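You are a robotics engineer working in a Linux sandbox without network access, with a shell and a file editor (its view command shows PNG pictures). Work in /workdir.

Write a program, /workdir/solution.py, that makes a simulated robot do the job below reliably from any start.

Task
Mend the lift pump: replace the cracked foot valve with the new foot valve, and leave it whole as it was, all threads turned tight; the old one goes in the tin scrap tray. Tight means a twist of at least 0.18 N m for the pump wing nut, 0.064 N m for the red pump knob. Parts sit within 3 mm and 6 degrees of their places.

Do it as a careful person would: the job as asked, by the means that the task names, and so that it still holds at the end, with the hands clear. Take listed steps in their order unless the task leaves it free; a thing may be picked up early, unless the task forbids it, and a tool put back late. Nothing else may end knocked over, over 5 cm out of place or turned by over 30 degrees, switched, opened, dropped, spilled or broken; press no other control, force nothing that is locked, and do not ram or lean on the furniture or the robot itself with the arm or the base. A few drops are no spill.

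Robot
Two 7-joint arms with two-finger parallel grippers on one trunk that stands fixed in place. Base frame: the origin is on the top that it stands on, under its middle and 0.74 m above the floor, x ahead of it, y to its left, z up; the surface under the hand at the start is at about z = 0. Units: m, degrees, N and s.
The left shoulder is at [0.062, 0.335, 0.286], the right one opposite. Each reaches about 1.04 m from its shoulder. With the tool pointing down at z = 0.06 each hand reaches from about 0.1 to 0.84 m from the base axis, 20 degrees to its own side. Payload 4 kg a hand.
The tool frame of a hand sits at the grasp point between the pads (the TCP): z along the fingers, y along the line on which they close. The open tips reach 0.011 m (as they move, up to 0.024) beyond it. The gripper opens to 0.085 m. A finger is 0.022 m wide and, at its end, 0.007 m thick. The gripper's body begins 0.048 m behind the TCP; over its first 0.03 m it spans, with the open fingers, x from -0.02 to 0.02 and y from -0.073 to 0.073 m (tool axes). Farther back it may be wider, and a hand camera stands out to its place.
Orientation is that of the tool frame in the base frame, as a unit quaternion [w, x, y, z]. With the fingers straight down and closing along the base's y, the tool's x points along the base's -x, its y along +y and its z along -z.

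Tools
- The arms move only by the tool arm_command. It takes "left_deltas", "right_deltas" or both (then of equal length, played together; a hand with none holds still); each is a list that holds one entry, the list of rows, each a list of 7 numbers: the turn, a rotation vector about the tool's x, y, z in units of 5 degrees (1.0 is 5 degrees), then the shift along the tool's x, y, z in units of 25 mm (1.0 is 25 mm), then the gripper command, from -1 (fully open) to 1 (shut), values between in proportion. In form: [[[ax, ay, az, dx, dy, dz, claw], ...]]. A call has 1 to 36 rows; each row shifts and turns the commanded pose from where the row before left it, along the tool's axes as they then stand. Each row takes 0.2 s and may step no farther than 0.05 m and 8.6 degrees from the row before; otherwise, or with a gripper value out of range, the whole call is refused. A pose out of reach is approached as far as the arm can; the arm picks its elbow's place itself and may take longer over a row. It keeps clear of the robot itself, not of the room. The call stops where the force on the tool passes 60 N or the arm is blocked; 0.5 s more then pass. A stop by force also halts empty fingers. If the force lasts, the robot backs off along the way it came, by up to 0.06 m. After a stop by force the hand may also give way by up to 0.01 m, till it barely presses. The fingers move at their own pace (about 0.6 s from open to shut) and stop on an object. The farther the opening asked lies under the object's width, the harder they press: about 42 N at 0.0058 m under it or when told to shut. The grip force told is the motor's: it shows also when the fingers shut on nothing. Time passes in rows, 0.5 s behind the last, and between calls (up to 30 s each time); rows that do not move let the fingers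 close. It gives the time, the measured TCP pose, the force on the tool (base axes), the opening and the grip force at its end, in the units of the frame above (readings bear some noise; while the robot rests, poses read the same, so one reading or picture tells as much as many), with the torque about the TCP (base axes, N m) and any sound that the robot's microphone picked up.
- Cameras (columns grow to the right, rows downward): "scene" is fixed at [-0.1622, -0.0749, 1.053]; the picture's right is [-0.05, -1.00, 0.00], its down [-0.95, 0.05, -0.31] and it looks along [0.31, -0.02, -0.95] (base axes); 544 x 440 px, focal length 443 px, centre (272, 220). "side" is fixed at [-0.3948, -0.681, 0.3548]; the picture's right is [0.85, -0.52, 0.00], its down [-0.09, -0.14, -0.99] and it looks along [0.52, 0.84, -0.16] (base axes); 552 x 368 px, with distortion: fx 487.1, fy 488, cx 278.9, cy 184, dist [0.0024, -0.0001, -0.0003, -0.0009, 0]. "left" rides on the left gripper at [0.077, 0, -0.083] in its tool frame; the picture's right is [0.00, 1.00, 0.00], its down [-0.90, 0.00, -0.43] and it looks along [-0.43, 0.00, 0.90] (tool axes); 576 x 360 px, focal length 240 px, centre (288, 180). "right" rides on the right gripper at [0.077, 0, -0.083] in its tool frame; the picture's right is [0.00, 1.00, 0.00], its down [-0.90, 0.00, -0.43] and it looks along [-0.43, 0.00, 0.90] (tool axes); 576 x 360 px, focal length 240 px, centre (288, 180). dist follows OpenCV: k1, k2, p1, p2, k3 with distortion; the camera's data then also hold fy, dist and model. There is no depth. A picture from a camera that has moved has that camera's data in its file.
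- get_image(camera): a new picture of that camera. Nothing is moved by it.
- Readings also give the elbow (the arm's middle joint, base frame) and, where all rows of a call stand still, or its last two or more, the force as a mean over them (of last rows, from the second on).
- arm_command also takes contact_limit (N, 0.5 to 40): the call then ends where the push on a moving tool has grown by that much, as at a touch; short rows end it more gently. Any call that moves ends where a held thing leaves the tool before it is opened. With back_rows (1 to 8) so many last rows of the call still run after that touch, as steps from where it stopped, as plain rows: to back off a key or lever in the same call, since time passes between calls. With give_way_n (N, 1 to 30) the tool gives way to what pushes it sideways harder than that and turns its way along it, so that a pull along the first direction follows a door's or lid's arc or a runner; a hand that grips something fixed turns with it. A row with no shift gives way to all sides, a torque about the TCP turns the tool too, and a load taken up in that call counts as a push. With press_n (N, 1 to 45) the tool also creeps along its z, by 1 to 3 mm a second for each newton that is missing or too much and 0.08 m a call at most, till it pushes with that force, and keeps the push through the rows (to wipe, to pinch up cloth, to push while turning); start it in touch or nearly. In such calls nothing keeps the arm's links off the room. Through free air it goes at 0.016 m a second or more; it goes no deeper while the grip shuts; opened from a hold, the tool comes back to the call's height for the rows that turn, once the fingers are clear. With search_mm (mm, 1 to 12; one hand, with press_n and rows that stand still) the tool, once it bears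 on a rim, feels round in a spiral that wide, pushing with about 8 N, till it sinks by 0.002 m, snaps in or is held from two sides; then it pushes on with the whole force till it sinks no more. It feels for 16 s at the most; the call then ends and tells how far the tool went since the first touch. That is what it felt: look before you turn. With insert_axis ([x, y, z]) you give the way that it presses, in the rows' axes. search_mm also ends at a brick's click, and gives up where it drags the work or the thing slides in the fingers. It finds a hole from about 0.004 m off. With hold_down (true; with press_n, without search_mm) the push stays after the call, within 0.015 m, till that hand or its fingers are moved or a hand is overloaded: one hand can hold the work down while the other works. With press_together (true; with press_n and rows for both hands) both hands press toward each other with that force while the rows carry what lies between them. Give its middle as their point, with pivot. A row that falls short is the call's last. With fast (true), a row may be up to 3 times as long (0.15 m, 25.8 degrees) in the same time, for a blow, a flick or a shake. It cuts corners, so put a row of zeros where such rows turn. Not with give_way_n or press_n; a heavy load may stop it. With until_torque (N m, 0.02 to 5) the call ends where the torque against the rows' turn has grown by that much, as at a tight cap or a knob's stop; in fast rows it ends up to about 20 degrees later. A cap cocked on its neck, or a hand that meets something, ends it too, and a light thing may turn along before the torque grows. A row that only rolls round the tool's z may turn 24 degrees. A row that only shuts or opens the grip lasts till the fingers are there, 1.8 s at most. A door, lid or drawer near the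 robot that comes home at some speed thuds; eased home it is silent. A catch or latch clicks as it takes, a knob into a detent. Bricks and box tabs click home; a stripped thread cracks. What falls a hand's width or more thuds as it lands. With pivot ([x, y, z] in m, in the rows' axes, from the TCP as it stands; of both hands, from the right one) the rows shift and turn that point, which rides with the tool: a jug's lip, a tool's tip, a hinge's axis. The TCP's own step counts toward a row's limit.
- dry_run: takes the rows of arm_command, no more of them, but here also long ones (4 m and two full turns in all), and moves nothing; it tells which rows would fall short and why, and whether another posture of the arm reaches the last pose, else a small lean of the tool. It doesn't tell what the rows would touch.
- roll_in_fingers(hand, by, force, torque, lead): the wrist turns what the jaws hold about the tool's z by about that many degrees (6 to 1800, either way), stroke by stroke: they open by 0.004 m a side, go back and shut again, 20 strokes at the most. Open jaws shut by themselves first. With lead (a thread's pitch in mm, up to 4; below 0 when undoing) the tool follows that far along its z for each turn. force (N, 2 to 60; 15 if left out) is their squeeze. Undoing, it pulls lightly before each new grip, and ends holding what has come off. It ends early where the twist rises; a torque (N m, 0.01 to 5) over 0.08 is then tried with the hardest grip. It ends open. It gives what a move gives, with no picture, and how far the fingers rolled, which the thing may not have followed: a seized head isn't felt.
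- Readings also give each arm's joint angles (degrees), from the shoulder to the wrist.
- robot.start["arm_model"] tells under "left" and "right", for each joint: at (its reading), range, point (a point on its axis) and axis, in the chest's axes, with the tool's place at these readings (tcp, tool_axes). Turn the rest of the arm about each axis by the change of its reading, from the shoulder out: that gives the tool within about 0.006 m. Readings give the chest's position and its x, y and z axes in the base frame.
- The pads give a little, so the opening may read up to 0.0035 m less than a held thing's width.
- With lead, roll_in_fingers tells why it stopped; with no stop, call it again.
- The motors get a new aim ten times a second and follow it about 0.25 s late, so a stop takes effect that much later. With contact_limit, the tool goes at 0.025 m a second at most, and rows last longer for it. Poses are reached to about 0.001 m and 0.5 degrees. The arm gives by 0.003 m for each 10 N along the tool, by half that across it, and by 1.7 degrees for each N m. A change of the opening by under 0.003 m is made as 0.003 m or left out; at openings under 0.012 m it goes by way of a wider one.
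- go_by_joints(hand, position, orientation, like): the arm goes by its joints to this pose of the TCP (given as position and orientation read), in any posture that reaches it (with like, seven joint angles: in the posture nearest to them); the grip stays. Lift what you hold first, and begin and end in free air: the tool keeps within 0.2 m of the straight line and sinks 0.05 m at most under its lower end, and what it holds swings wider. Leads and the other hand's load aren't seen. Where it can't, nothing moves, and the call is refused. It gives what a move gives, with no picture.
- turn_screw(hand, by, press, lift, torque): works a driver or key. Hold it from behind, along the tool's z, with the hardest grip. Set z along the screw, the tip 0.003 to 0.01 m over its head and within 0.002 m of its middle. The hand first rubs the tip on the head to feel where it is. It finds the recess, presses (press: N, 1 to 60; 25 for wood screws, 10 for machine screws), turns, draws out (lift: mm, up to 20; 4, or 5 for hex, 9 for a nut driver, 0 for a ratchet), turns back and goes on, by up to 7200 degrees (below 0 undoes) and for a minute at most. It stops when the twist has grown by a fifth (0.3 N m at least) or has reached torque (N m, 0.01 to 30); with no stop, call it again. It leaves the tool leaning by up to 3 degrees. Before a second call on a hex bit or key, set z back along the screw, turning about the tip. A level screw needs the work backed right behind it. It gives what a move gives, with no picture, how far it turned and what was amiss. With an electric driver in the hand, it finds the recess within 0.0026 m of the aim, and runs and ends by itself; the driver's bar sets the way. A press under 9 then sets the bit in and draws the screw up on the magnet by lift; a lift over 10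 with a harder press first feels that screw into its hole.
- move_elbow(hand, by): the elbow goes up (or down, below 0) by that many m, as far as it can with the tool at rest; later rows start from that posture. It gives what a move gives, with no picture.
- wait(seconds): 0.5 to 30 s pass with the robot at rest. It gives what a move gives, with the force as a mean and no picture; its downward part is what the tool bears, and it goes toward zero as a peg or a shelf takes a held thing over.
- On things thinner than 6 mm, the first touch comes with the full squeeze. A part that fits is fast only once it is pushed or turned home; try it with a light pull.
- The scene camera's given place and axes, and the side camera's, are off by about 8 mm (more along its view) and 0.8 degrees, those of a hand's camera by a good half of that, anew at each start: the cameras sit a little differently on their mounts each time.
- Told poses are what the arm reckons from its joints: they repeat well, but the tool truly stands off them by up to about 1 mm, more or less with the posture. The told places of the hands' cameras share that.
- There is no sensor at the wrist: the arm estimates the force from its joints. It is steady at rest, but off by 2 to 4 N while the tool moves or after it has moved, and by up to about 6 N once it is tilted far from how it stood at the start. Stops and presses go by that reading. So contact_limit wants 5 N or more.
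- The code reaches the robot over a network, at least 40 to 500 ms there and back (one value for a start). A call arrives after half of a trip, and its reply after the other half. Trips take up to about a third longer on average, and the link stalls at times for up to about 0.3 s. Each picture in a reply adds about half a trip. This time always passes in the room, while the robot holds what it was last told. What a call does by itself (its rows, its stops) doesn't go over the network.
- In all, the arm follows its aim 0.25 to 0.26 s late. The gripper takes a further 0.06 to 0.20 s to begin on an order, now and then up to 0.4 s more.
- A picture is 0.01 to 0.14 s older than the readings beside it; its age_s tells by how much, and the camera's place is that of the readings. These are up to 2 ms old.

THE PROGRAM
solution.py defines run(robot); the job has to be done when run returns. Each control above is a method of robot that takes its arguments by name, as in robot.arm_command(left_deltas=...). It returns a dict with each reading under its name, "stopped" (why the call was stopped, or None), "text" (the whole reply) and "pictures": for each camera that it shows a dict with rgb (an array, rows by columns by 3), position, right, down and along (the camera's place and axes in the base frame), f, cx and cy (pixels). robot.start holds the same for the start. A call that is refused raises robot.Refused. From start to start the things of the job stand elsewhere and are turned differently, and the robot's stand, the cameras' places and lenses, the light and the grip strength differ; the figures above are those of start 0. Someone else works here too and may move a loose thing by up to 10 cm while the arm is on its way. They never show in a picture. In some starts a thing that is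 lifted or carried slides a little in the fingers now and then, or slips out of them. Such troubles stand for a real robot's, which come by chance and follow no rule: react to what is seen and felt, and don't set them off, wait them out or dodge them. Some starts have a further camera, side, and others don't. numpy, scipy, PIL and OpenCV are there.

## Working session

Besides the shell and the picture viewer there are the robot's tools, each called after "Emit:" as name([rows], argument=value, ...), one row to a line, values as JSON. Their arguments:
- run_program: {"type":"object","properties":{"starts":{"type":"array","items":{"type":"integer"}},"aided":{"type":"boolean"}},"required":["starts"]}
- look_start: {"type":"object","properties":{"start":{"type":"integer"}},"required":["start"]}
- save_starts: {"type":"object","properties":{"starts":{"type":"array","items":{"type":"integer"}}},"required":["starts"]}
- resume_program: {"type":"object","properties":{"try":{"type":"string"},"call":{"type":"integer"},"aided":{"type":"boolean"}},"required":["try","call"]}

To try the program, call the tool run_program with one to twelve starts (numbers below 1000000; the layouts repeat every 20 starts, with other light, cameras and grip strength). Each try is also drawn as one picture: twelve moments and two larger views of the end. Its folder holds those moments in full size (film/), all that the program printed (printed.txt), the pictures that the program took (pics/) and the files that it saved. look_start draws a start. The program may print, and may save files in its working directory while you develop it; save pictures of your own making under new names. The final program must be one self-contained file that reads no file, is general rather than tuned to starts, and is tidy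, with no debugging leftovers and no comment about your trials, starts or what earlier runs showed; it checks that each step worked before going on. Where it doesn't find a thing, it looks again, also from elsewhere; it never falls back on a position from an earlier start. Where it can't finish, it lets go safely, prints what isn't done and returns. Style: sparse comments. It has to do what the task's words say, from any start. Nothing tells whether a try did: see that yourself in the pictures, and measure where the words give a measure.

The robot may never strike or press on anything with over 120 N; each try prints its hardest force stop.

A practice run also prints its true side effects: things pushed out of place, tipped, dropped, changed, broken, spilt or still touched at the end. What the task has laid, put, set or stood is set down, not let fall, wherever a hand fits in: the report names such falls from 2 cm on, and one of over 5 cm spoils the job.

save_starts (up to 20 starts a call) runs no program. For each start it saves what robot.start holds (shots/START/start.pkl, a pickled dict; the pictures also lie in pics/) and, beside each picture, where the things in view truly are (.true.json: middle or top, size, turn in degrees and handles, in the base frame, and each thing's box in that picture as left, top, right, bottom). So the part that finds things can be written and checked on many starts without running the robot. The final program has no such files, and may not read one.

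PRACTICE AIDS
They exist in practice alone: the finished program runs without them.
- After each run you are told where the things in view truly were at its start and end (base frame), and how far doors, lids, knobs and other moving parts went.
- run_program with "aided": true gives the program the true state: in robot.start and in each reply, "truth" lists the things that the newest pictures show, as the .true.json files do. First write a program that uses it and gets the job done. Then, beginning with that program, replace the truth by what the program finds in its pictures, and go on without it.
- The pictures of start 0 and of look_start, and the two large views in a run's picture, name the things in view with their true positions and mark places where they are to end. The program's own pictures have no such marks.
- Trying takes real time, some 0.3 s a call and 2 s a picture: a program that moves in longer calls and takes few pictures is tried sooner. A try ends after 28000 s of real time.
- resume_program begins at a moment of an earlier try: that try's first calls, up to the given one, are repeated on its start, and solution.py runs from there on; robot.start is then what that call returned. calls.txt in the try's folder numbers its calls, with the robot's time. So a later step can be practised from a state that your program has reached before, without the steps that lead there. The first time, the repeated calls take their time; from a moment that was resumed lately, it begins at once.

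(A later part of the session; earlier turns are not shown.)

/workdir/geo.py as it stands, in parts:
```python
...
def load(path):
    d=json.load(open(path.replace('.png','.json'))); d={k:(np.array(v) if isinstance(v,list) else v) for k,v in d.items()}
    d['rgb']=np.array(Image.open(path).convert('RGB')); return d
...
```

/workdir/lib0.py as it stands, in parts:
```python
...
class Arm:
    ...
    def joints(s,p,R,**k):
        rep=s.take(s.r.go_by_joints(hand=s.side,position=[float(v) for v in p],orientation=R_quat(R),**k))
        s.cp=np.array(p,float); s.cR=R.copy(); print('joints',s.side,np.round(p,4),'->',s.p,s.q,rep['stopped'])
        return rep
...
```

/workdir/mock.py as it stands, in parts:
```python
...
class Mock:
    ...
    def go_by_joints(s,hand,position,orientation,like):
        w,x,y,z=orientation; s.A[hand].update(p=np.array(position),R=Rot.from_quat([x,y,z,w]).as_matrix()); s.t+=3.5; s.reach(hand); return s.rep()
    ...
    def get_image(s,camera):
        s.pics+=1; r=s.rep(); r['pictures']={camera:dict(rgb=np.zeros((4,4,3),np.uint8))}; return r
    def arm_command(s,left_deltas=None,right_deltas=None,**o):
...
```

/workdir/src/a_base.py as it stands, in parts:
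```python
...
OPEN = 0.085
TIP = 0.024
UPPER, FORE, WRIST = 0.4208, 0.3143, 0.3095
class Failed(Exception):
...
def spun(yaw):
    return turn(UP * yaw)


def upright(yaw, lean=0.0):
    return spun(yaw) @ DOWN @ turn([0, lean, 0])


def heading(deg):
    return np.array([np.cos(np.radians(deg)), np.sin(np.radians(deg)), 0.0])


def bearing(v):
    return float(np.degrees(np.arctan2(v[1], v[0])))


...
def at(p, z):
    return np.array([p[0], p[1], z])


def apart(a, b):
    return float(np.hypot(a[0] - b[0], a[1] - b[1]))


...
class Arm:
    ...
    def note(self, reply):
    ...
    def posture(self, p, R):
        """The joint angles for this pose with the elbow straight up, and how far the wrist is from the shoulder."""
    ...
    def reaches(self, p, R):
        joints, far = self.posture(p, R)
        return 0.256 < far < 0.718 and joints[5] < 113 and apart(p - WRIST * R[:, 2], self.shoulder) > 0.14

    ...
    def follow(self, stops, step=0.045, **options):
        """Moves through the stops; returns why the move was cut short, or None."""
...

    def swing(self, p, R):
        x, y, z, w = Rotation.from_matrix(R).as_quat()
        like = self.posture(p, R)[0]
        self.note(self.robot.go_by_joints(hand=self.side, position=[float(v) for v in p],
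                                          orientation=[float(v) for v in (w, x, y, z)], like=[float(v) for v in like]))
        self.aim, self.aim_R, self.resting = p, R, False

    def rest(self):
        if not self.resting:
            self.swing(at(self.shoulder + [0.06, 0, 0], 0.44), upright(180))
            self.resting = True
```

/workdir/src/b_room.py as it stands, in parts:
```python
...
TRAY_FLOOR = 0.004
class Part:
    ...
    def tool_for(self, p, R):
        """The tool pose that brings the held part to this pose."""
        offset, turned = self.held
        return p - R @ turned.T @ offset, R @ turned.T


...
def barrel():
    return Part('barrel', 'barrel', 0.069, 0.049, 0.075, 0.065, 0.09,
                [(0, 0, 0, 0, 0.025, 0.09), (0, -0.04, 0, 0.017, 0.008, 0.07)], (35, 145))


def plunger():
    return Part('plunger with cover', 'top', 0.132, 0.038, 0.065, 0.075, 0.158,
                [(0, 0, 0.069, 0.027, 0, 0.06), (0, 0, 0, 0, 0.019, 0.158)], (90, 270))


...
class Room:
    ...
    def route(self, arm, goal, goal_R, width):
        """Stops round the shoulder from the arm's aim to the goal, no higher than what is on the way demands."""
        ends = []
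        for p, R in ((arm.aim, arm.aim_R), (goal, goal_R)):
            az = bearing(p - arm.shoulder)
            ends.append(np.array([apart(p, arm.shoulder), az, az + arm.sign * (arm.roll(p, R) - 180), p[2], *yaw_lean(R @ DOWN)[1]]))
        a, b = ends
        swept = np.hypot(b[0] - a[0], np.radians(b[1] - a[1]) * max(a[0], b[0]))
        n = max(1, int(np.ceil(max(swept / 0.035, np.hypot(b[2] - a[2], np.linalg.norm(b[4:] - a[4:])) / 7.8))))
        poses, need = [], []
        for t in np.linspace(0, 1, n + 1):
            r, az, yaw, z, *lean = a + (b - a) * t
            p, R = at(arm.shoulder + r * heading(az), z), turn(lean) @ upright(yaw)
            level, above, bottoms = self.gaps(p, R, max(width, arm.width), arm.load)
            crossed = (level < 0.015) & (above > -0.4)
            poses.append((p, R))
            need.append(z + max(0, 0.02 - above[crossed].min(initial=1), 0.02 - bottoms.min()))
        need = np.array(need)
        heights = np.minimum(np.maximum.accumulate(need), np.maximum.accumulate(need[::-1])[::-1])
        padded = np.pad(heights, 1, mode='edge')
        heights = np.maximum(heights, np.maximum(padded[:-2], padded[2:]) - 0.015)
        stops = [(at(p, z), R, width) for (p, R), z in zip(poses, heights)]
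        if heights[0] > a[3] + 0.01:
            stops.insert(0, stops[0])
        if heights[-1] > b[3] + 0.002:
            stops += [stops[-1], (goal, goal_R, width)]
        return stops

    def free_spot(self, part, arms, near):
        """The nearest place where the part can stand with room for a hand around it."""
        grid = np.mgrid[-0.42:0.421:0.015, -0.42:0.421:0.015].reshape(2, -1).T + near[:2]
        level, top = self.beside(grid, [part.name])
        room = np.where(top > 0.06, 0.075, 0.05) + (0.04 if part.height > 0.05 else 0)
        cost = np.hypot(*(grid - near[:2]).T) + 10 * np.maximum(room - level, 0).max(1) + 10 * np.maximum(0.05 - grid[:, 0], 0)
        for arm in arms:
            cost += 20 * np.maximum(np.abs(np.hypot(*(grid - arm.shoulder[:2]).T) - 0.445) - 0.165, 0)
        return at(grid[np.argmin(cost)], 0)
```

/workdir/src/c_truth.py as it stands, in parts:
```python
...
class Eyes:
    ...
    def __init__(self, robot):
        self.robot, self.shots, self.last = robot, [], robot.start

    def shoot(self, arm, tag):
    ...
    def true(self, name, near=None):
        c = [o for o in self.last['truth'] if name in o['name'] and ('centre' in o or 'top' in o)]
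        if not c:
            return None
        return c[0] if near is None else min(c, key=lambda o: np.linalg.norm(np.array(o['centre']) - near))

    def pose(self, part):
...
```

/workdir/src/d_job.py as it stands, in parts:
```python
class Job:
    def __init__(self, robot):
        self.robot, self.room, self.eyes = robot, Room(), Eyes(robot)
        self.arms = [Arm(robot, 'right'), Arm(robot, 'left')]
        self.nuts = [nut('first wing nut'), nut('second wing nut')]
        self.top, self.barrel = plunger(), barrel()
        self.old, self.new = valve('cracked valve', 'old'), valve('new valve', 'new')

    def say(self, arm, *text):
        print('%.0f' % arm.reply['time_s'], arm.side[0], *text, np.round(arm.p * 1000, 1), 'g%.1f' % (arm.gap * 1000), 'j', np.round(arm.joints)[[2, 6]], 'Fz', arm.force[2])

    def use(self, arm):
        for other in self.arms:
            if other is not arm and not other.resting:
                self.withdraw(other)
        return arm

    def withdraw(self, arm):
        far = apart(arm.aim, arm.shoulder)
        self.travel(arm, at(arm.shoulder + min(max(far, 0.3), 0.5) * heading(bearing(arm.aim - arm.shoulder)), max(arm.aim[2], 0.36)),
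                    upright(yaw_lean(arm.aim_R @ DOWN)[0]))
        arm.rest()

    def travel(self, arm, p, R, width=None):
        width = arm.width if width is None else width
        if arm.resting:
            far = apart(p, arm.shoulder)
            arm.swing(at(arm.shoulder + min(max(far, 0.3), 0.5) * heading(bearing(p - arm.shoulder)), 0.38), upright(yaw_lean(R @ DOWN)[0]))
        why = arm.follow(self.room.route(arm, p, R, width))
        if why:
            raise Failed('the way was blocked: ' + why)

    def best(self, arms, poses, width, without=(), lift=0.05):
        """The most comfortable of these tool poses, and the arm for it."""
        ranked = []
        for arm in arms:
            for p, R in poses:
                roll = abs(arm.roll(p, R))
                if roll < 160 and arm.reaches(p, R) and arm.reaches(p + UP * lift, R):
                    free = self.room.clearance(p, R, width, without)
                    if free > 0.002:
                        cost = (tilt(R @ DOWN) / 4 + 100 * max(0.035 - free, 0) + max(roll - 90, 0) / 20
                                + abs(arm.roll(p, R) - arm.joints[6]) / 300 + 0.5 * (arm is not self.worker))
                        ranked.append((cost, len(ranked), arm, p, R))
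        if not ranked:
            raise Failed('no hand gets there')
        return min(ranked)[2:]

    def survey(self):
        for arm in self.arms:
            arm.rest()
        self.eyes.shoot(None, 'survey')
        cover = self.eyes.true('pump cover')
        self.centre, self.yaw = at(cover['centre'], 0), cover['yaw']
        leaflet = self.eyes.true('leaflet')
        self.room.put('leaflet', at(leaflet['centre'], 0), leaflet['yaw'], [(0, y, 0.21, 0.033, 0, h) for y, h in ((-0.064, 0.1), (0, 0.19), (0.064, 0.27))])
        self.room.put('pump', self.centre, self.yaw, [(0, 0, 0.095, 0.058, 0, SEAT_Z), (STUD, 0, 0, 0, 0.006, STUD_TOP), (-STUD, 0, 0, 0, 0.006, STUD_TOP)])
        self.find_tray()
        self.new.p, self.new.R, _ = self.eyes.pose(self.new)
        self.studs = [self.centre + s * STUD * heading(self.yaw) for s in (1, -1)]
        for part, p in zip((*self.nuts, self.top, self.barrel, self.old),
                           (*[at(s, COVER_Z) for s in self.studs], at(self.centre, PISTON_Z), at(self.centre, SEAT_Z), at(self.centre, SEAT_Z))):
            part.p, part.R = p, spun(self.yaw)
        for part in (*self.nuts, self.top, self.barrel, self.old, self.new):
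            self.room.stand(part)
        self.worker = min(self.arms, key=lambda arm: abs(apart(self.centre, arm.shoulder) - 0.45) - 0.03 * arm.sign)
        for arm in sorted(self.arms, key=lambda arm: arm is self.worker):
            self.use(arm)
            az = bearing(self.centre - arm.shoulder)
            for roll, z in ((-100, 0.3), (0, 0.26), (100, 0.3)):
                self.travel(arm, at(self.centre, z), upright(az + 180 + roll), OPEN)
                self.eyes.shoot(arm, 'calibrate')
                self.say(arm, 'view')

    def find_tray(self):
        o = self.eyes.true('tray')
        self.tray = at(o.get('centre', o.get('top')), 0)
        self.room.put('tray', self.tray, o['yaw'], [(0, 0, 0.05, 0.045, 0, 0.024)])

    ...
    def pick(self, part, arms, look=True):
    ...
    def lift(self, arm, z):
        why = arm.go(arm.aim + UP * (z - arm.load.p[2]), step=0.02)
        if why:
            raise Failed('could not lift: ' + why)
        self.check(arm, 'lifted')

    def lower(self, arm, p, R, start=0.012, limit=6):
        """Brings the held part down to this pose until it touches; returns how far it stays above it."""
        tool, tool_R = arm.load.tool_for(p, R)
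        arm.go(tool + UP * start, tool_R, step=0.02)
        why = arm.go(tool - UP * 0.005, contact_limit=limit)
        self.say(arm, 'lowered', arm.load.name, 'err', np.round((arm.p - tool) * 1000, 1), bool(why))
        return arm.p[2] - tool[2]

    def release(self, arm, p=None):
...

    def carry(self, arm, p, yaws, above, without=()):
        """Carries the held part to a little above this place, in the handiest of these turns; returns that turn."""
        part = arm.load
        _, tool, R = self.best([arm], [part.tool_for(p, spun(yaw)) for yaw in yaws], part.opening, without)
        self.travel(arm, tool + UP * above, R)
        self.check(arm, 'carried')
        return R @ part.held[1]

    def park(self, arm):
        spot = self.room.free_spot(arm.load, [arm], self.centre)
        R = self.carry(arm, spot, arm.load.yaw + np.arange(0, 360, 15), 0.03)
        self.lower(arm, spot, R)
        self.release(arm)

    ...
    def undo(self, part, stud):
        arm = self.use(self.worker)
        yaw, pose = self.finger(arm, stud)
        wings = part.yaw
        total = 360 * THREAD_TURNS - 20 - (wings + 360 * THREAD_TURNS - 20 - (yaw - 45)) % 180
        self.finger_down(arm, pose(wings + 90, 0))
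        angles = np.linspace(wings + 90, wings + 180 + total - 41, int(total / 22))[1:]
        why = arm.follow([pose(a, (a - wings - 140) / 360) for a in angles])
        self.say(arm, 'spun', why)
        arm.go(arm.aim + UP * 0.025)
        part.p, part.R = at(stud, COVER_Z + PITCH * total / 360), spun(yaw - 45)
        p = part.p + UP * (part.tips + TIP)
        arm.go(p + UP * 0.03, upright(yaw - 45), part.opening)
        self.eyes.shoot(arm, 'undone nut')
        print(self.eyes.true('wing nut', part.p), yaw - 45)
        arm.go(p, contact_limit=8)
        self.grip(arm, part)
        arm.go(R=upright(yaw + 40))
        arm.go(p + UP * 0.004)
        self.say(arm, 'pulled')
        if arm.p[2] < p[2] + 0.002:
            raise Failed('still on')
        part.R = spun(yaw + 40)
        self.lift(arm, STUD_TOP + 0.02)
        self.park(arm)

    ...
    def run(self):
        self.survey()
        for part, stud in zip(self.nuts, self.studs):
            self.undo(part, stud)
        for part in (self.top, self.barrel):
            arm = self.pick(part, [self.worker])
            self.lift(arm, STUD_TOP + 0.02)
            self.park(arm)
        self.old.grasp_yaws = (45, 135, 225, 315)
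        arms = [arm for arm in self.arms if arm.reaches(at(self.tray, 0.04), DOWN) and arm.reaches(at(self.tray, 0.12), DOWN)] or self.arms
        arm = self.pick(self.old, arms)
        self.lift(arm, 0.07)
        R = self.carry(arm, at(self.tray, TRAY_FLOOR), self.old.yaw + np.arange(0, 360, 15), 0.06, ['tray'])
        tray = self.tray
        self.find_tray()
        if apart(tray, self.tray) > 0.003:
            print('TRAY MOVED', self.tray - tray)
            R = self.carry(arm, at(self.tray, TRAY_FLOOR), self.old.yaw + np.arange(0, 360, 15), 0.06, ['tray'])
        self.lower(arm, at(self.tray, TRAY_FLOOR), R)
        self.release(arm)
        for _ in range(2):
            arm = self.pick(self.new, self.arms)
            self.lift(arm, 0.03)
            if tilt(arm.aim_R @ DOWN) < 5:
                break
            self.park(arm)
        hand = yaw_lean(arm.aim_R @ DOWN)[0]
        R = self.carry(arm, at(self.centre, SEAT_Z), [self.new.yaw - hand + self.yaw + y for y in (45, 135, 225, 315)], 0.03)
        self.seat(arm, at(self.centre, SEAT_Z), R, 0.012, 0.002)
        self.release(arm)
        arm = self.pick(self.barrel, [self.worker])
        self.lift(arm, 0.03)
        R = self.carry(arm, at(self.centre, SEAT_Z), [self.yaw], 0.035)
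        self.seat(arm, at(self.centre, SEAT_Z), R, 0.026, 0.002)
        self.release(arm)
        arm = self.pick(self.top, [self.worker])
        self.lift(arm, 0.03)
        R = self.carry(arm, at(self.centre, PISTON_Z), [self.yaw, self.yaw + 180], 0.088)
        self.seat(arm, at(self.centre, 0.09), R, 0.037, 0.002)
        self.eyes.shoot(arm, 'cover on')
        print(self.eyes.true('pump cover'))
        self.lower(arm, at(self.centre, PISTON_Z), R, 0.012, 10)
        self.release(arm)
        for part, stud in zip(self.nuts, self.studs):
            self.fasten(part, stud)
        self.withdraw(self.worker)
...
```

View /workdir/v/m0.png

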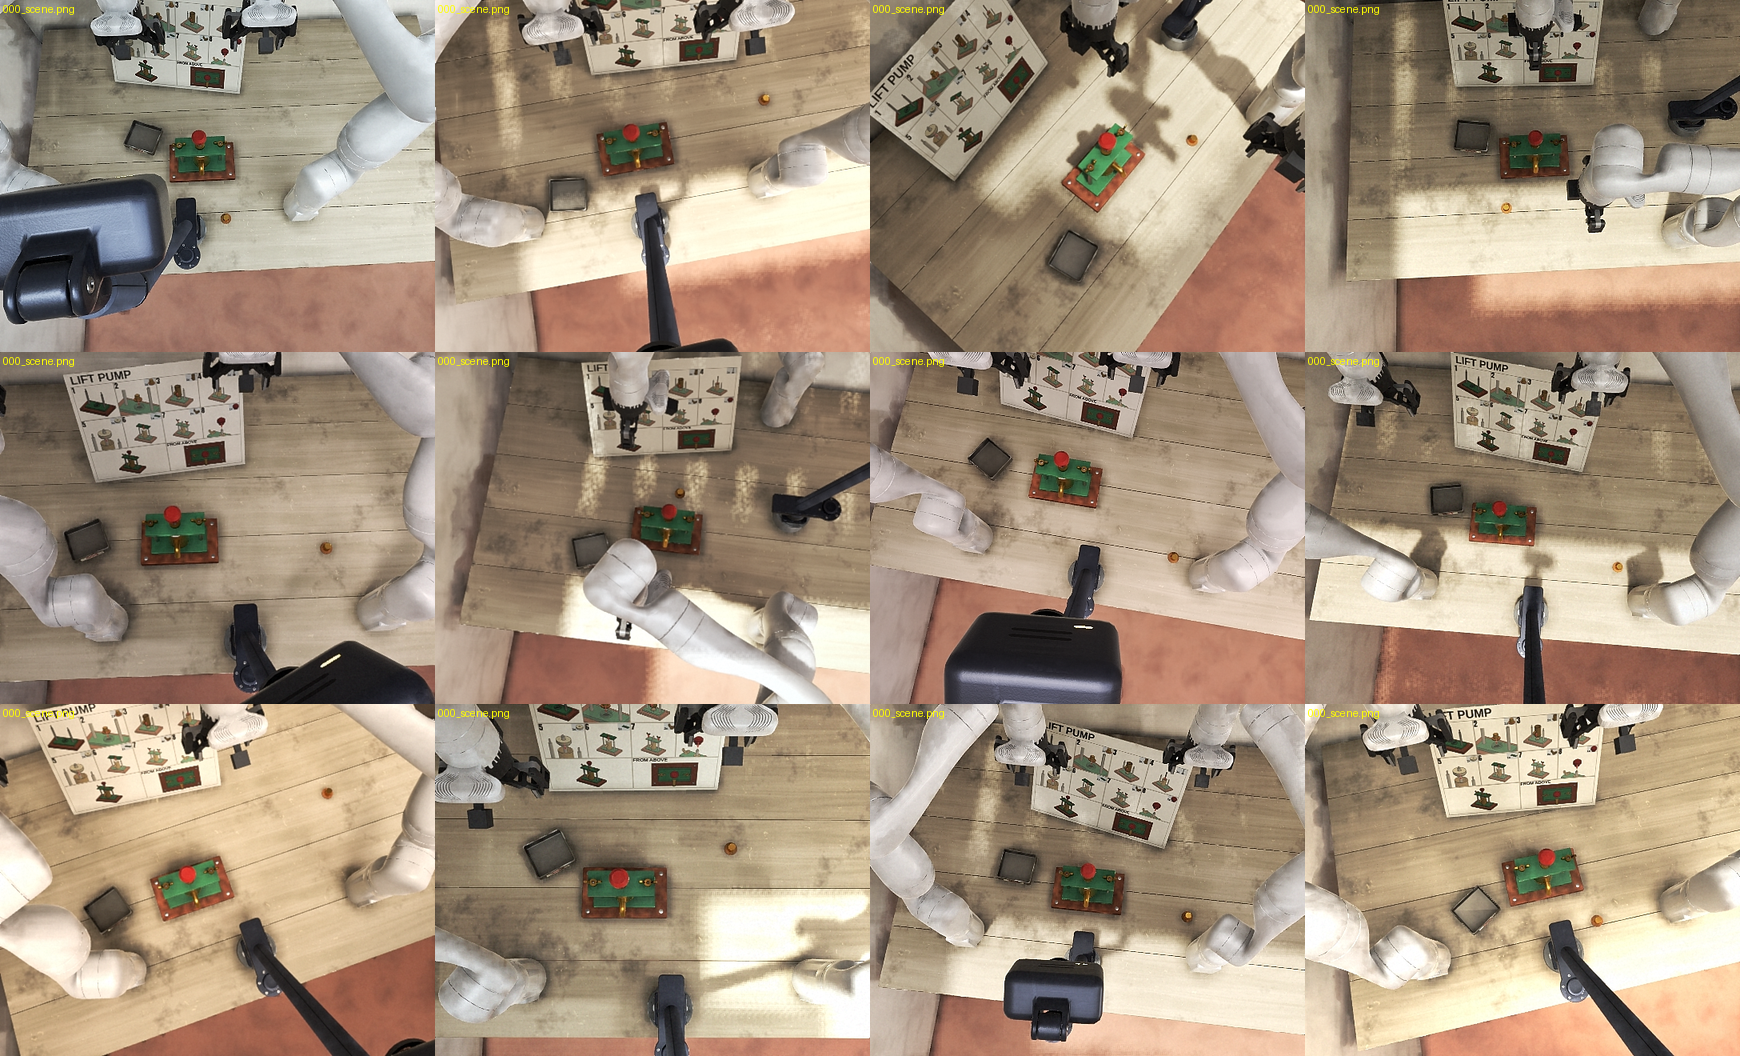

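```bash
cd /workdir; python3 - <<'E'
import re
a=open('src/a_base.py').read()
i=a.index("    def swing(self, p, R):")
a=a[:i]+'''    def within_reach(self, p, R):
        """The nearest place at this height, on the line from the shoulder, that the arm gets to."""
        wrist = p - WRIST * R[:, 2] - self.shoulder
        limits = [np.sqrt(max(far**2 - wrist[2]**2, 0.02)) for far in (0.256, 0.718)]
        level = np.hypot(*wrist[:2])
        return p + heading(bearing(wrist)) * (np.clip(level, *limits) - level)

    def swing(self, p, R):
        x, y, z, w = Rotation.from_matrix(R).as_quat()
        like = self.posture(p, R)[0]
        self.note(self.robot.go_by_joints(hand=self.side, position=[float(v) for v in p],
                                          orientation=[float(v) for v in (w, x, y, z)], like=[float(v) for v in like]))
        self.aim, self.aim_R = p, R
        if self.reply['stopped']:
            self.aim, self.aim_R = self.p, self.R
            raise Failed('the arm was stopped: ' + self.reply['stopped'])

    # The arm folds and unfolds straight ahead of its shoulder, so that the elbow never swings out sideways.
    @property
    def ready(self):
        return at(self.shoulder + [0.33, 0, 0], 0.40), upright(180)

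    def fold(self):
        R = upright(180, 65)
        self.swing(at(self.shoulder + [0.14, 0, 0], 0.74) + WRIST * R[:, 2], R)
        self.resting = True

    def unfold(self):
        self.swing(*self.ready)
        self.resting = False
'''
open('src/a_base.py','w').write(a)
b=open('src/b_room.py').read()
b=b.replace("stops = [(at(p, z), R, width) for (p, R), z in zip(poses, heights)]","stops = [(arm.within_reach(at(p, z), R), R, width) for (p, R), z in zip(poses, heights)]")
b=b.replace("grid = np.mgrid[-0.42:0.421:0.015, -0.42:0.421:0.015].reshape(2, -1).T + near[:2]","grid = np.mgrid[-0.42:0.421:0.015, -0.42:0.421:0.015].reshape(2, -1).T + near[:2]\n        grid = grid[(np.abs(grid[:, 1]) < 0.36) & (grid[:, 0] > 0.0)]")
open('src/b_room.py','w').write(b)
d=open('src/d_job.py').read()
i=d.index("    def use(self, arm):"); j=d.index("    def best(")
d=d[:i]+'''    def use(self, arm):
        for other in self.arms:
            if other is not arm:
                self.withdraw(other)
        if arm.resting:
            arm.unfold()
        if arm not in self.calibrated:
            self.calibrated.append(arm)
            az = bearing(self.centre - arm.shoulder)
            rolls = (100, 0, -100) if arm.sign * arm.joints[6] > 0 else (-100, 0, 100)
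            for roll, z in zip(rolls, (0.3, 0.26, 0.3) if self.top.name in self.room.things and apart(self.top.p, self.centre) < 0.01 else (0.24, 0.2, 0.24)):
                self.travel(arm, at(self.centre, z), upright(az + 180 + roll), OPEN)
                self.eyes.shoot(arm, 'calibrate')
                self.say(arm, 'view')
        return arm

    def withdraw(self, arm):
        if not arm.resting:
            self.travel(arm, *arm.ready)
            arm.fold()
            self.eyes.shoot(arm, 'rest')

    def travel(self, arm, p, R, width=None):
        why = arm.follow(self.room.route(arm, p, R, arm.width if width is None else width))
        if why:
            raise Failed('the way was blocked: ' + why)

'''+d[j:]
d=d.replace('''        for arm in self.arms:
            arm.rest()
        self.eyes.shoot(None, 'survey')
''','')
i=d.index("        for arm in sorted(self.arms, key=lambda arm: arm is self.worker):"); j=d.index("    def find_tray")
d=d[:i]+'''        self.use(self.worker)
        self.eyes.shoot(None, 'survey')
        self.find_tray()

'''+d[j:]
d=d.replace("        self.find_tray()\n        self.new.p","        self.new.p")
d=d.replace("self.top, self.barrel = plunger(), barrel()","self.top, self.barrel, self.calibrated = plunger(), barrel(), []")
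d=d.replace('''    def carry(self, arm, p, yaws, above, without=()):''','''    def carry(self, arm, p, turns, above, without=()):''')
d=d.replace("[part.tool_for(p, spun(yaw)) for yaw in yaws]","[part.tool_for(p, R) for R in turns]")
d=d.replace("arm.load.yaw + np.arange(0, 360, 15), 0.03)","[spun(arm.load.yaw + y) for y in range(0, 360, 15)], 0.03)")
d=d.replace("[self.new.yaw - hand + self.yaw + y for y in (45, 135, 225, 315)]","[spun(self.new.yaw - hand + self.yaw + y) for y in (45, 135, 225, 315)]")
d=d.replace("[self.yaw], 0.035","[spun(self.yaw)], 0.035").replace("[self.yaw, self.yaw + 180], 0.088","[spun(self.yaw), spun(self.yaw + 180)], 0.088")
i=d.index("        arms = [arm for arm in self.arms if arm.reaches(at(self.tray"); j=d.index("        for _ in range(2):\n            arm = self.pick(self.new")
d=d[:i]+'''        drops = [(at(self.tray, 0.012) - TIP * R[:, 2], R) for R in [upright(y, lean) for y in range(0, 360, 15) for lean in (0, 10, -10, 20, -20)]]
        arm = self.pick(self.old, [self.best(self.arms, drops, 0.03, ['tray'])[0]])
        self.lift(arm, 0.07)
        turns = [upright(y, lean) @ self.old.held[1] for y in range(0, 360, 15) for lean in (0, 10, -10, 20, -20)]
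        for _ in range(3):
            R = self.carry(arm, at(self.tray, TRAY_FLOOR), turns, 0.06, ['tray'])
            tray = self.tray
            self.find_tray()
            if apart(tray, self.tray) < 0.003:
                break
            print('TRAY MOVED', self.tray - tray)
        self.lower(arm, at(self.tray, TRAY_FLOOR), R, 0.02)
        self.release(arm)
'''+d[j:]
open('src/d_job.py','w').write(d)
c=open('src/c_truth.py').read()
c=c.replace("        self.robot, self.shots, self.last = robot, [], robot.start","        self.robot, self.shots, self.last, self.known = robot, [], robot.start, {}")
c=c.replace("        if not c:\n            return None\n","        if not c:\n            return self.known.get(name) if 'tray' in name else None\n        self.known[name] = c[0]\n")
open('src/c_truth.py','w').write(c)
E
cat src/a_base.py src/b_room.py src/c_truth.py src/d_job.py > solution.py; python3 mock.py | cut -c1-200; rm -f shots.pkl
```

```text
0 t321 pics 49 calls 195 [] [] l [ 3.3e-01 -4.5e-02 | l [ 3.30e-01 -1.05e-01 | l [ 0.225 -0.24 | l [0.345 0.2701 0. | l [0.3 0.136 0.004] | l [ 0.21 -0.045 | l [ 0.21 -0.045 | l [ 0.21 -0.045 | l [ 0.
1 t327 pics 49 calls 195 [] [] r [ 3.30e-01 5.51e-02 | r [ 9.00e-02 1.15e-01 | r [0.345 0.205 0. | r [ 0.39 -0.245 | r [0.182 0.245 0.004] | r [0.21 0.0551 0.03 | r [0.21 0.055 0.03 | r [0.21 0.055 0.
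2 t331 pics 49 calls 196 [] [] r [ 3.299e-01 5.000e-03 | r [ 3.3e-01 -7.0e-02 | r [0.255 0.2 0. | r [ 0.3 -0.1749 | r [0.115 0.208 0.004] | r [0.21 0.0051 0.03 | r [0.2099 0.005 0.03 | r [0.21 0.005 0
3 t355 pics 54 calls 209 [] [] l [ 4.55e-01 -3.00e-02 | l [ 3.95e-01 -3.00e-02 | l [0.365 0.24 0. | l [0.26 0.09 0. | l [0.675 0.173 0.004] | r [0.455 0.09 0.03 | l [0.455 0.09 0.03 | l [0.455 0.09 0.
4 t327 pics 49 calls 195 [] [] r [ 3.80e-01 1.05e-01 | r [ 1.40e-01 1.65e-01 | r [ 0.3499 -0.075 | r [ 0.185 -0.075 | r [0.222 0.343 0.004] | r [0.26 0.105 0.03 | r [0.26 0.105 0.03 | r [0.2601 0.1049
5 t359 pics 54 calls 209 [] [] r [ 3.3e-01 5.0e-03 | r [ 3.3e-01 8.0e-02 | r [0.315 0.2 0. | r [ 0.3449 -0.3101 | r [0.1599 0.197 0.004 | l [0.21 0.005 0.03 | r [0.21 0.0051 0.03 | r [0.21 0.005 0.052
6 t361 pics 54 calls 209 [] [] r [ 3.3e-01 5.5e-02 | r [ 9.00e-02 1.15e-01 | r [ 0.36 -0.05 | r [ 0.33 -0.245 | r [0.3149 0.228 0.004 | l [0.21 0.055 0.03 | r [0.21 0.055 0.03 | r [0.21 0.055 0.052] |
7 t320 pics 49 calls 195 [] [] l [ 4.55e-01 -2.99e-02 | l [ 3.951e-01 2.100e-01 | l [0.26 0.09 0. | l [0.6351 0.18 0. | l [0.634 0.019 0.004] | l [0.455 0.0901 0.03 | l [0.455 0.0901 0.03 | l [0.4551 
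8 t366 pics 54 calls 209 [] [] r [ 3.80e-01 1.55e-01 | r [ 1.4e-01 9.5e-02 | r [ 0.2601 -0.04 | r [0.05 0.155 0. | r [0.2711 0.398 0.004 | l [0.2599 0.155 0.03 | r [0.26 0.155 0.03 | r [0.26 0.155 0.0
9 t363 pics 54 calls 209 [] [] r [ 3.3e-01 5.1e-03 | r [ 3.3e-01 -5.5e-02 | r [0.36 0.11 0. | r [ 0.3 -0.175 | r [0.2091 0.237 0.004 | l [0.21 0.005 0.03 | r [0.21 0.005 0.03 | r [0.21 0.005 0.052] | 
10 t352 pics 54 calls 209 [] [] r [ 4.e-01 -3.e-02 | r [ 2.951e-01 2.100e-01 | r [0.16 0.105 0. | r [0.535 0. 0. | l [0.563 0.173 0.004] | r [0.355 0.09 0.03 | r [0.355 0.09 0.03 | r [0.355 0.09 0.052
11 t360 pics 54 calls 209 [] [] r [ 3.30e-01 1.99e-02 | r [ 3.15e-01 -4.00e-02 | r [0.075 0.155 0. | r [ 0.345 -0.325 | r [0.259 0.219 0.004] | l [0.21 0.005 0.03 | r [0.21 0.005 0.03 | r [0.21 0.005 
12 t360 pics 54 calls 209 [] [] r [ 3.3e-01 5.0e-03 | r [ 3.3e-01 -5.5e-02 | r [0.36 0.11 0. | r [ 0.33 -0.16 | r [0.164 0.176 0.004] | l [0.21 0.005 0.03 | r [0.21 0.005 0.03 | r [0.21 0.005 0.052] |
13 t362 pics 54 calls 209 [] [] r [ 3.3e-01 1.0e-02 | r [ 9.00e-02 1.15e-01 | r [ 0.3001 -0.1249 | r [ 0.345 -0.3499 | r [0.255 0.2731 0.004 | l [0.21 0.055 0.03 | r [0.2099 0.055 0.03 | r [0.21 0.055
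14 t364 pics 54 calls 209 [] [] r [ 2.8e-01 5.0e-03 | r [ 2.8e-01 -5.5e-02 | r [0.31 0.11 0. | r [ 0.31 -0.1601 | r [0.1699 0.187 0.004 | l [0.16 0.005 0.03 | r [0.16 0.005 0.03 | r [0.16 0.005 0.052]
15 t380 pics 58 calls 222 [] [] r [ 3.801e-01 1.200e-01 | r [ 1.40e-01 1.65e-01 | r [ 0.26 -0.09 | r [ 0.395 -0.1799 | r [0.295 0.3399 0.004 | l [ 0.14 0.06 | r [0.26 0.105 0.03 | r [0.2599 0.105 0.03
16 t362 pics 54 calls 209 [] [] r [ 3.800e-01 1.049e-01 | r [ 1.40e-01 1.65e-01 | r [ 0.26 -0.09 | r [ 0.365 -0.225 | r [0.325 0.286 0.004] | l [0.26 0.105 0.03 | r [0.26 0.105 0.03 | r [0.26 0.105 0.
17 t331 pics 49 calls 195 [] [] r [ 3.30e-01 1.05e-01 | r [ 9.00e-02 1.65e-01 | r [ 0.21 -0.0901 | r [0.36 0.015 0. | r [0.227 0.3341 0.004 | r [0.21 0.1051 0.03 | r [0.21 0.105 0.03 | r [0.21 0.1051 
18 t324 pics 49 calls 195 [] [] r [ 3.3e-01 5.5e-02 | r [ 9.000e-02 1.149e-01 | r [ 0.345 0.145 | r [ 0.375 -0.23 | r [0.252 0.2529 0.004 | r [0.21 0.055 0.03 | r [0.21 0.055 0.03 | r [0.21 0.055 0.05
19 t325 pics 49 calls 195 [] [] r [ 3.80e-01 1.05e-01 | r [ 1.400e-01 1.651e-01 | r [ 0.2599 -0.0899 | r [0.41 0.015 0. | r [0.3529 0.287 0.004 | r [0.26 0.105 0.03 | r [0.26 0.105 0.03 | r [0.26 0.10
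```

Emit:
run_program(starts=[0,7,8,15], aided=true)

```text
start 0: the program crashed; ended at 9 s after 3 calls; force stops 0; side effects: none; picture: runs/021_start0/film.png
truly, at the start (base frame, m): new foot valve middle [0.031, -0.11, 0.011], turned -149.0 degrees; pump barrel middle [0.19, -0.045, 0.075], turned -90.0 degrees; pump plunger middle [0.21, -0.045, 0.119], turned -90.0 degrees; white rod guide middle [0.21, -0.045, 0.123], turned -90.0 degrees; pump cover middle [0.21, -0.045, 0.142], turned -90.0 degrees; pump wing nut middle [0.21, 0.011, 0.153], turned -90.0 degrees; pump wing nut middle [0.21, -0.101, 0.153], turned -90.0 degrees; red pump knob middle [0.21, -0.045, 0.195], turned -90.0 degrees; tin scrap tray top [0.3, 0.136, 0.004], turned -111.0 degrees; leaflet middle [0.575, 0.014, 0.133], turned -99.0 degrees; tin scrap tray middle [0.3, 0.136, 0.012], turned -111.0 degrees
truly, at the end (base frame, m): new foot valve middle [0.031, -0.11, 0.011], turned -149.0 degrees; pump barrel middle [0.19, -0.045, 0.075], turned -90.0 degrees; pump plunger middle [0.21, -0.045, 0.119], turned -90.0 degrees; white rod guide middle [0.21, -0.045, 0.123], turned -90.0 degrees; pump cover middle [0.21, -0.045, 0.142], turned -90.0 degrees; pump wing nut middle [0.21, 0.011, 0.153], turned -90.0 degrees; pump wing nut middle [0.21, -0.101, 0.153], turned -90.0 degrees; red pump knob middle [0.21, -0.045, 0.195], turned -90.0 degrees; tin scrap tray top [0.3, 0.136, 0.004], turned -111.0 degrees; leaflet middle [0.575, 0.014, 0.133], turned -99.0 degrees; tin scrap tray middle [0.3, 0.136, 0.012], turned -111.0 degrees
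Traceback (most recent call last):
  File "solution.py", line 673, in run
    job.run()
    ~~~~~~~^^
  File "solution.py", line 621, in run
    self.survey()
    ~~~~~~~~~~~^^
  File "solution.py", line 425, in survey
    self.use(self.worker)
    ~~~~~~~~^^^^^^^^^^^^^
  File "solution.py", line 371, in use
    self.withdraw(other)
    ~~~~~~~~~~~~~^^^^^^^
  File "solution.py", line 388, in withdraw
    self.eyes.shoot(arm, 'rest')
    ~~~~~~~~~~~~~~~^^^^^^^^^^^^^
  File "solution.py", line 333, in shoot
    self.shots.append(dict(tag=tag, side=side, pic=pic, truth=r['truth'], t=r['time_s'], p=arm and arm.p, R=arm and arm.R, gap=arm and arm.gap,
                                                                            ~^^^^^^^^^^
KeyError: 'time_s'

start 7: the program crashed; ended at 10 s after 3 calls; force stops 0; side effects: none; picture: runs/021_start7/film.png
truly, at the start (base frame, m): new foot valve middle [0.543, 0.237, 0.011], turned -44.0 degrees; pump barrel middle [0.455, 0.11, 0.075], turned -180.0 degrees; pump plunger middle [0.455, 0.09, 0.119], turned 180.0 degrees; pump cover middle [0.455, 0.09, 0.142], turned -180.0 degrees; pump wing nut middle [0.511, 0.09, 0.153], turned -180.0 degrees; pump wing nut middle [0.399, 0.09, 0.153], turned -180.0 degrees; red pump knob middle [0.455, 0.09, 0.195], turned 180.0 degrees; tin scrap tray top [0.634, 0.019, 0.004], turned 171.0 degrees; leaflet middle [0.47, -0.231, 0.133], turned 178.0 degrees; tin scrap tray middle [0.634, 0.019, 0.012], turned 171.0 degrees
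truly, at the end (base frame, m): new foot valve middle [0.543, 0.237, 0.011], turned -44.0 degrees; pump barrel middle [0.455, 0.11, 0.075], turned -180.0 degrees; pump plunger middle [0.455, 0.09, 0.119], turned 180.0 degrees; pump cover middle [0.455, 0.09, 0.142], turned -180.0 degrees; pump wing nut middle [0.511, 0.09, 0.153], turned -180.0 degrees; pump wing nut middle [0.399, 0.09, 0.153], turned -180.0 degrees; red pump knob middle [0.455, 0.09, 0.195], turned 180.0 degrees; tin scrap tray top [0.634, 0.019, 0.004], turned 171.0 degrees
Traceback (most recent call last):
  File "solution.py", line 673, in run
    job.run()
    ~~~~~~~^^
  File "solution.py", line 621, in run
    self.survey()
    ~~~~~~~~~~~^^
  File "solution.py", line 425, in survey
    self.use(self.worker)
    ~~~~~~~~^^^^^^^^^^^^^
  File "solution.py", line 371, in use
    self.withdraw(other)
    ~~~~~~~~~~~~~^^^^^^^
  File "solution.py", line 388, in withdraw
    self.eyes.shoot(arm, 'rest')
    ~~~~~~~~~~~~~~~^^^^^^^^^^^^^
  File "solution.py", line 333, in shoot
    self.shots.append(dict(tag=tag, side=side, pic=pic, truth=r['truth'], t=r['time_s'], p=arm and arm.p, R=arm and arm.R, gap=arm and arm.gap,
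                                                                            ~^^^^^^^^^^
KeyError: 'time_s'

start 8: the program crashed; ended at 10 s after 3 calls; force stops 0; side effects: none; picture: runs/021_start8/film.png
truly, at the start (base frame, m): new foot valve middle [0.23, -0.228, 0.011], turned -1.0 degrees; pump barrel middle [0.24, 0.155, 0.075], turned -90.0 degrees; pump plunger middle [0.26, 0.155, 0.119], turned -90.0 degrees; white rod guide middle [0.26, 0.155, 0.123], turned -90.0 degrees; pump cover middle [0.26, 0.155, 0.142], turned -90.0 degrees; pump wing nut middle [0.26, 0.211, 0.153], turned -90.0 degrees; pump wing nut middle [0.26, 0.099, 0.153], turned -90.0 degrees; red pump knob middle [0.26, 0.155, 0.195], turned -90.0 degrees; tin scrap tray top [0.271, 0.398, 0.004], turned -69.0 degrees; leaflet middle [0.561, 0.188, 0.133], turned -84.0 degrees; tin scrap tray middle [0.271, 0.398, 0.012], turned -69.0 degrees
truly, at the end (base frame, m): new foot valve middle [0.23, -0.228, 0.011], turned -1.0 degrees; pump barrel middle [0.24, 0.155, 0.075], turned -90.0 degrees; pump plunger middle [0.26, 0.155, 0.119], turned -90.0 degrees; white rod guide middle [0.26, 0.155, 0.123], turned -90.0 degrees; pump cover middle [0.26, 0.155, 0.142], turned -90.0 degrees; pump wing nut middle [0.26, 0.211, 0.153], turned -90.0 degrees; pump wing nut middle [0.26, 0.099, 0.153], turned -90.0 degrees; red pump knob middle [0.26, 0.155, 0.195], turned -90.0 degrees; tin scrap tray top [0.271, 0.398, 0.004], turned -69.0 degrees; leaflet middle [0.561, 0.188, 0.133], turned -84.0 degrees
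Traceback (most recent call last):
  File "solution.py", line 673, in run
    job.run()
    ~~~~~~~^^
  File "solution.py", line 621, in run
    self.survey()
    ~~~~~~~~~~~^^
  File "solution.py", line 425, in survey
    self.use(self.worker)
    ~~~~~~~~^^^^^^^^^^^^^
  File "solution.py", line 371, in use
    self.withdraw(other)
    ~~~~~~~~~~~~~^^^^^^^
  File "solution.py", line 388, in withdraw
    self.eyes.shoot(arm, 'rest')
    ~~~~~~~~~~~~~~~^^^^^^^^^^^^^
  File "solution.py", line 333, in shoot
    self.shots.append(dict(tag=tag, side=side, pic=pic, truth=r['truth'], t=r['time_s'], p=arm and arm.p, R=arm and arm.R, gap=arm and arm.gap,
                                                                            ~^^^^^^^^^^
KeyError: 'time_s'

start 15: the program crashed; ended at 10 s after 3 calls; force stops 0; side effects: none; picture: runs/021_start15/film.png
truly, at the start (base frame, m): new foot valve middle [0.095, -0.236, 0.011], turned -130.0 degrees; pump barrel middle [0.24, 0.105, 0.075], turned -90.0 degrees; pump plunger middle [0.26, 0.105, 0.119], turned -90.0 degrees; white rod guide middle [0.26, 0.105, 0.123], turned -90.0 degrees; pump cover middle [0.26, 0.105, 0.142], turned -90.0 degrees; pump wing nut middle [0.26, 0.161, 0.153], turned -90.0 degrees; pump wing nut middle [0.26, 0.049, 0.153], turned -90.0 degrees; red pump knob middle [0.26, 0.105, 0.195], turned -90.0 degrees; tin scrap tray top [0.295, 0.34, 0.004], turned -121.0 degrees; leaflet middle [0.554, 0.13, 0.133], turned -96.0 degrees
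truly, at the end (base frame, m): new foot valve middle [0.095, -0.236, 0.011], turned -130.0 degrees; pump barrel middle [0.24, 0.105, 0.075], turned -90.0 degrees; pump plunger middle [0.26, 0.105, 0.119], turned -90.0 degrees; white rod guide middle [0.26, 0.105, 0.123], turned -90.0 degrees; pump cover middle [0.26, 0.105, 0.142], turned -90.0 degrees; pump wing nut middle [0.26, 0.161, 0.153], turned -90.0 degrees; pump wing nut middle [0.26, 0.049, 0.153], turned -90.0 degrees; red pump knob middle [0.26, 0.105, 0.195], turned -90.0 degrees; tin scrap tray top [0.295, 0.34, 0.004], turned -121.0 degrees; leaflet middle [0.554, 0.13, 0.133], turned -96.0 degrees
Traceback (most recent call last):
  File "solution.py", line 673, in run
    job.run()
    ~~~~~~~^^
  File "solution.py", line 621, in run
    self.survey()
    ~~~~~~~~~~~^^
  File "solution.py", line 425, in survey
    self.use(self.worker)
    ~~~~~~~~^^^^^^^^^^^^^
  File "solution.py", line 371, in use
    self.withdraw(other)
    ~~~~~~~~~~~~~^^^^^^^
  File "solution.py", line 388, in withdraw
    self.eyes.shoot(arm, 'rest')
    ~~~~~~~~~~~~~~~^^^^^^^^^^^^^
  File "solution.py", line 333, in shoot
    self.shots.append(dict(tag=tag, side=side, pic=pic, truth=r['truth'], t=r['time_s'], p=arm and arm.p, R=arm and arm.R, gap=arm and arm.gap,
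                                                                            ~^^^^^^^^^^
KeyError: 'time_s'
```

```bash
cd /workdir; sed -i "s/t=r\['time_s'\]/t=arm and arm.reply['time_s']/" src/c_truth.py; sed -i "s/s.pics+=1; r=s.rep(); r\['pictures'\]/s.pics+=1; r=dict(truth=s.truth(),text=''); r['pictures']/" mock.py; cat src/a_base.py src/b_room.py src/c_truth.py src/d_job.py > solution.py; python3 mock.py 0 8 | cut -c1-100; rm -f shots.pkl
```

```text
0 t321 pics 49 calls 146 [] [] l [ 3.3e-01 -4.5e-02 | l [ 3.30e-01 -1.05e-01 | l [ 0.225 -0.24 | l [
8 t366 pics 54 calls 155 [] [] r [ 3.80e-01 1.55e-01 | r [ 1.4e-01 9.5e-02 | r [ 0.2601 -0.04 | r [0
```

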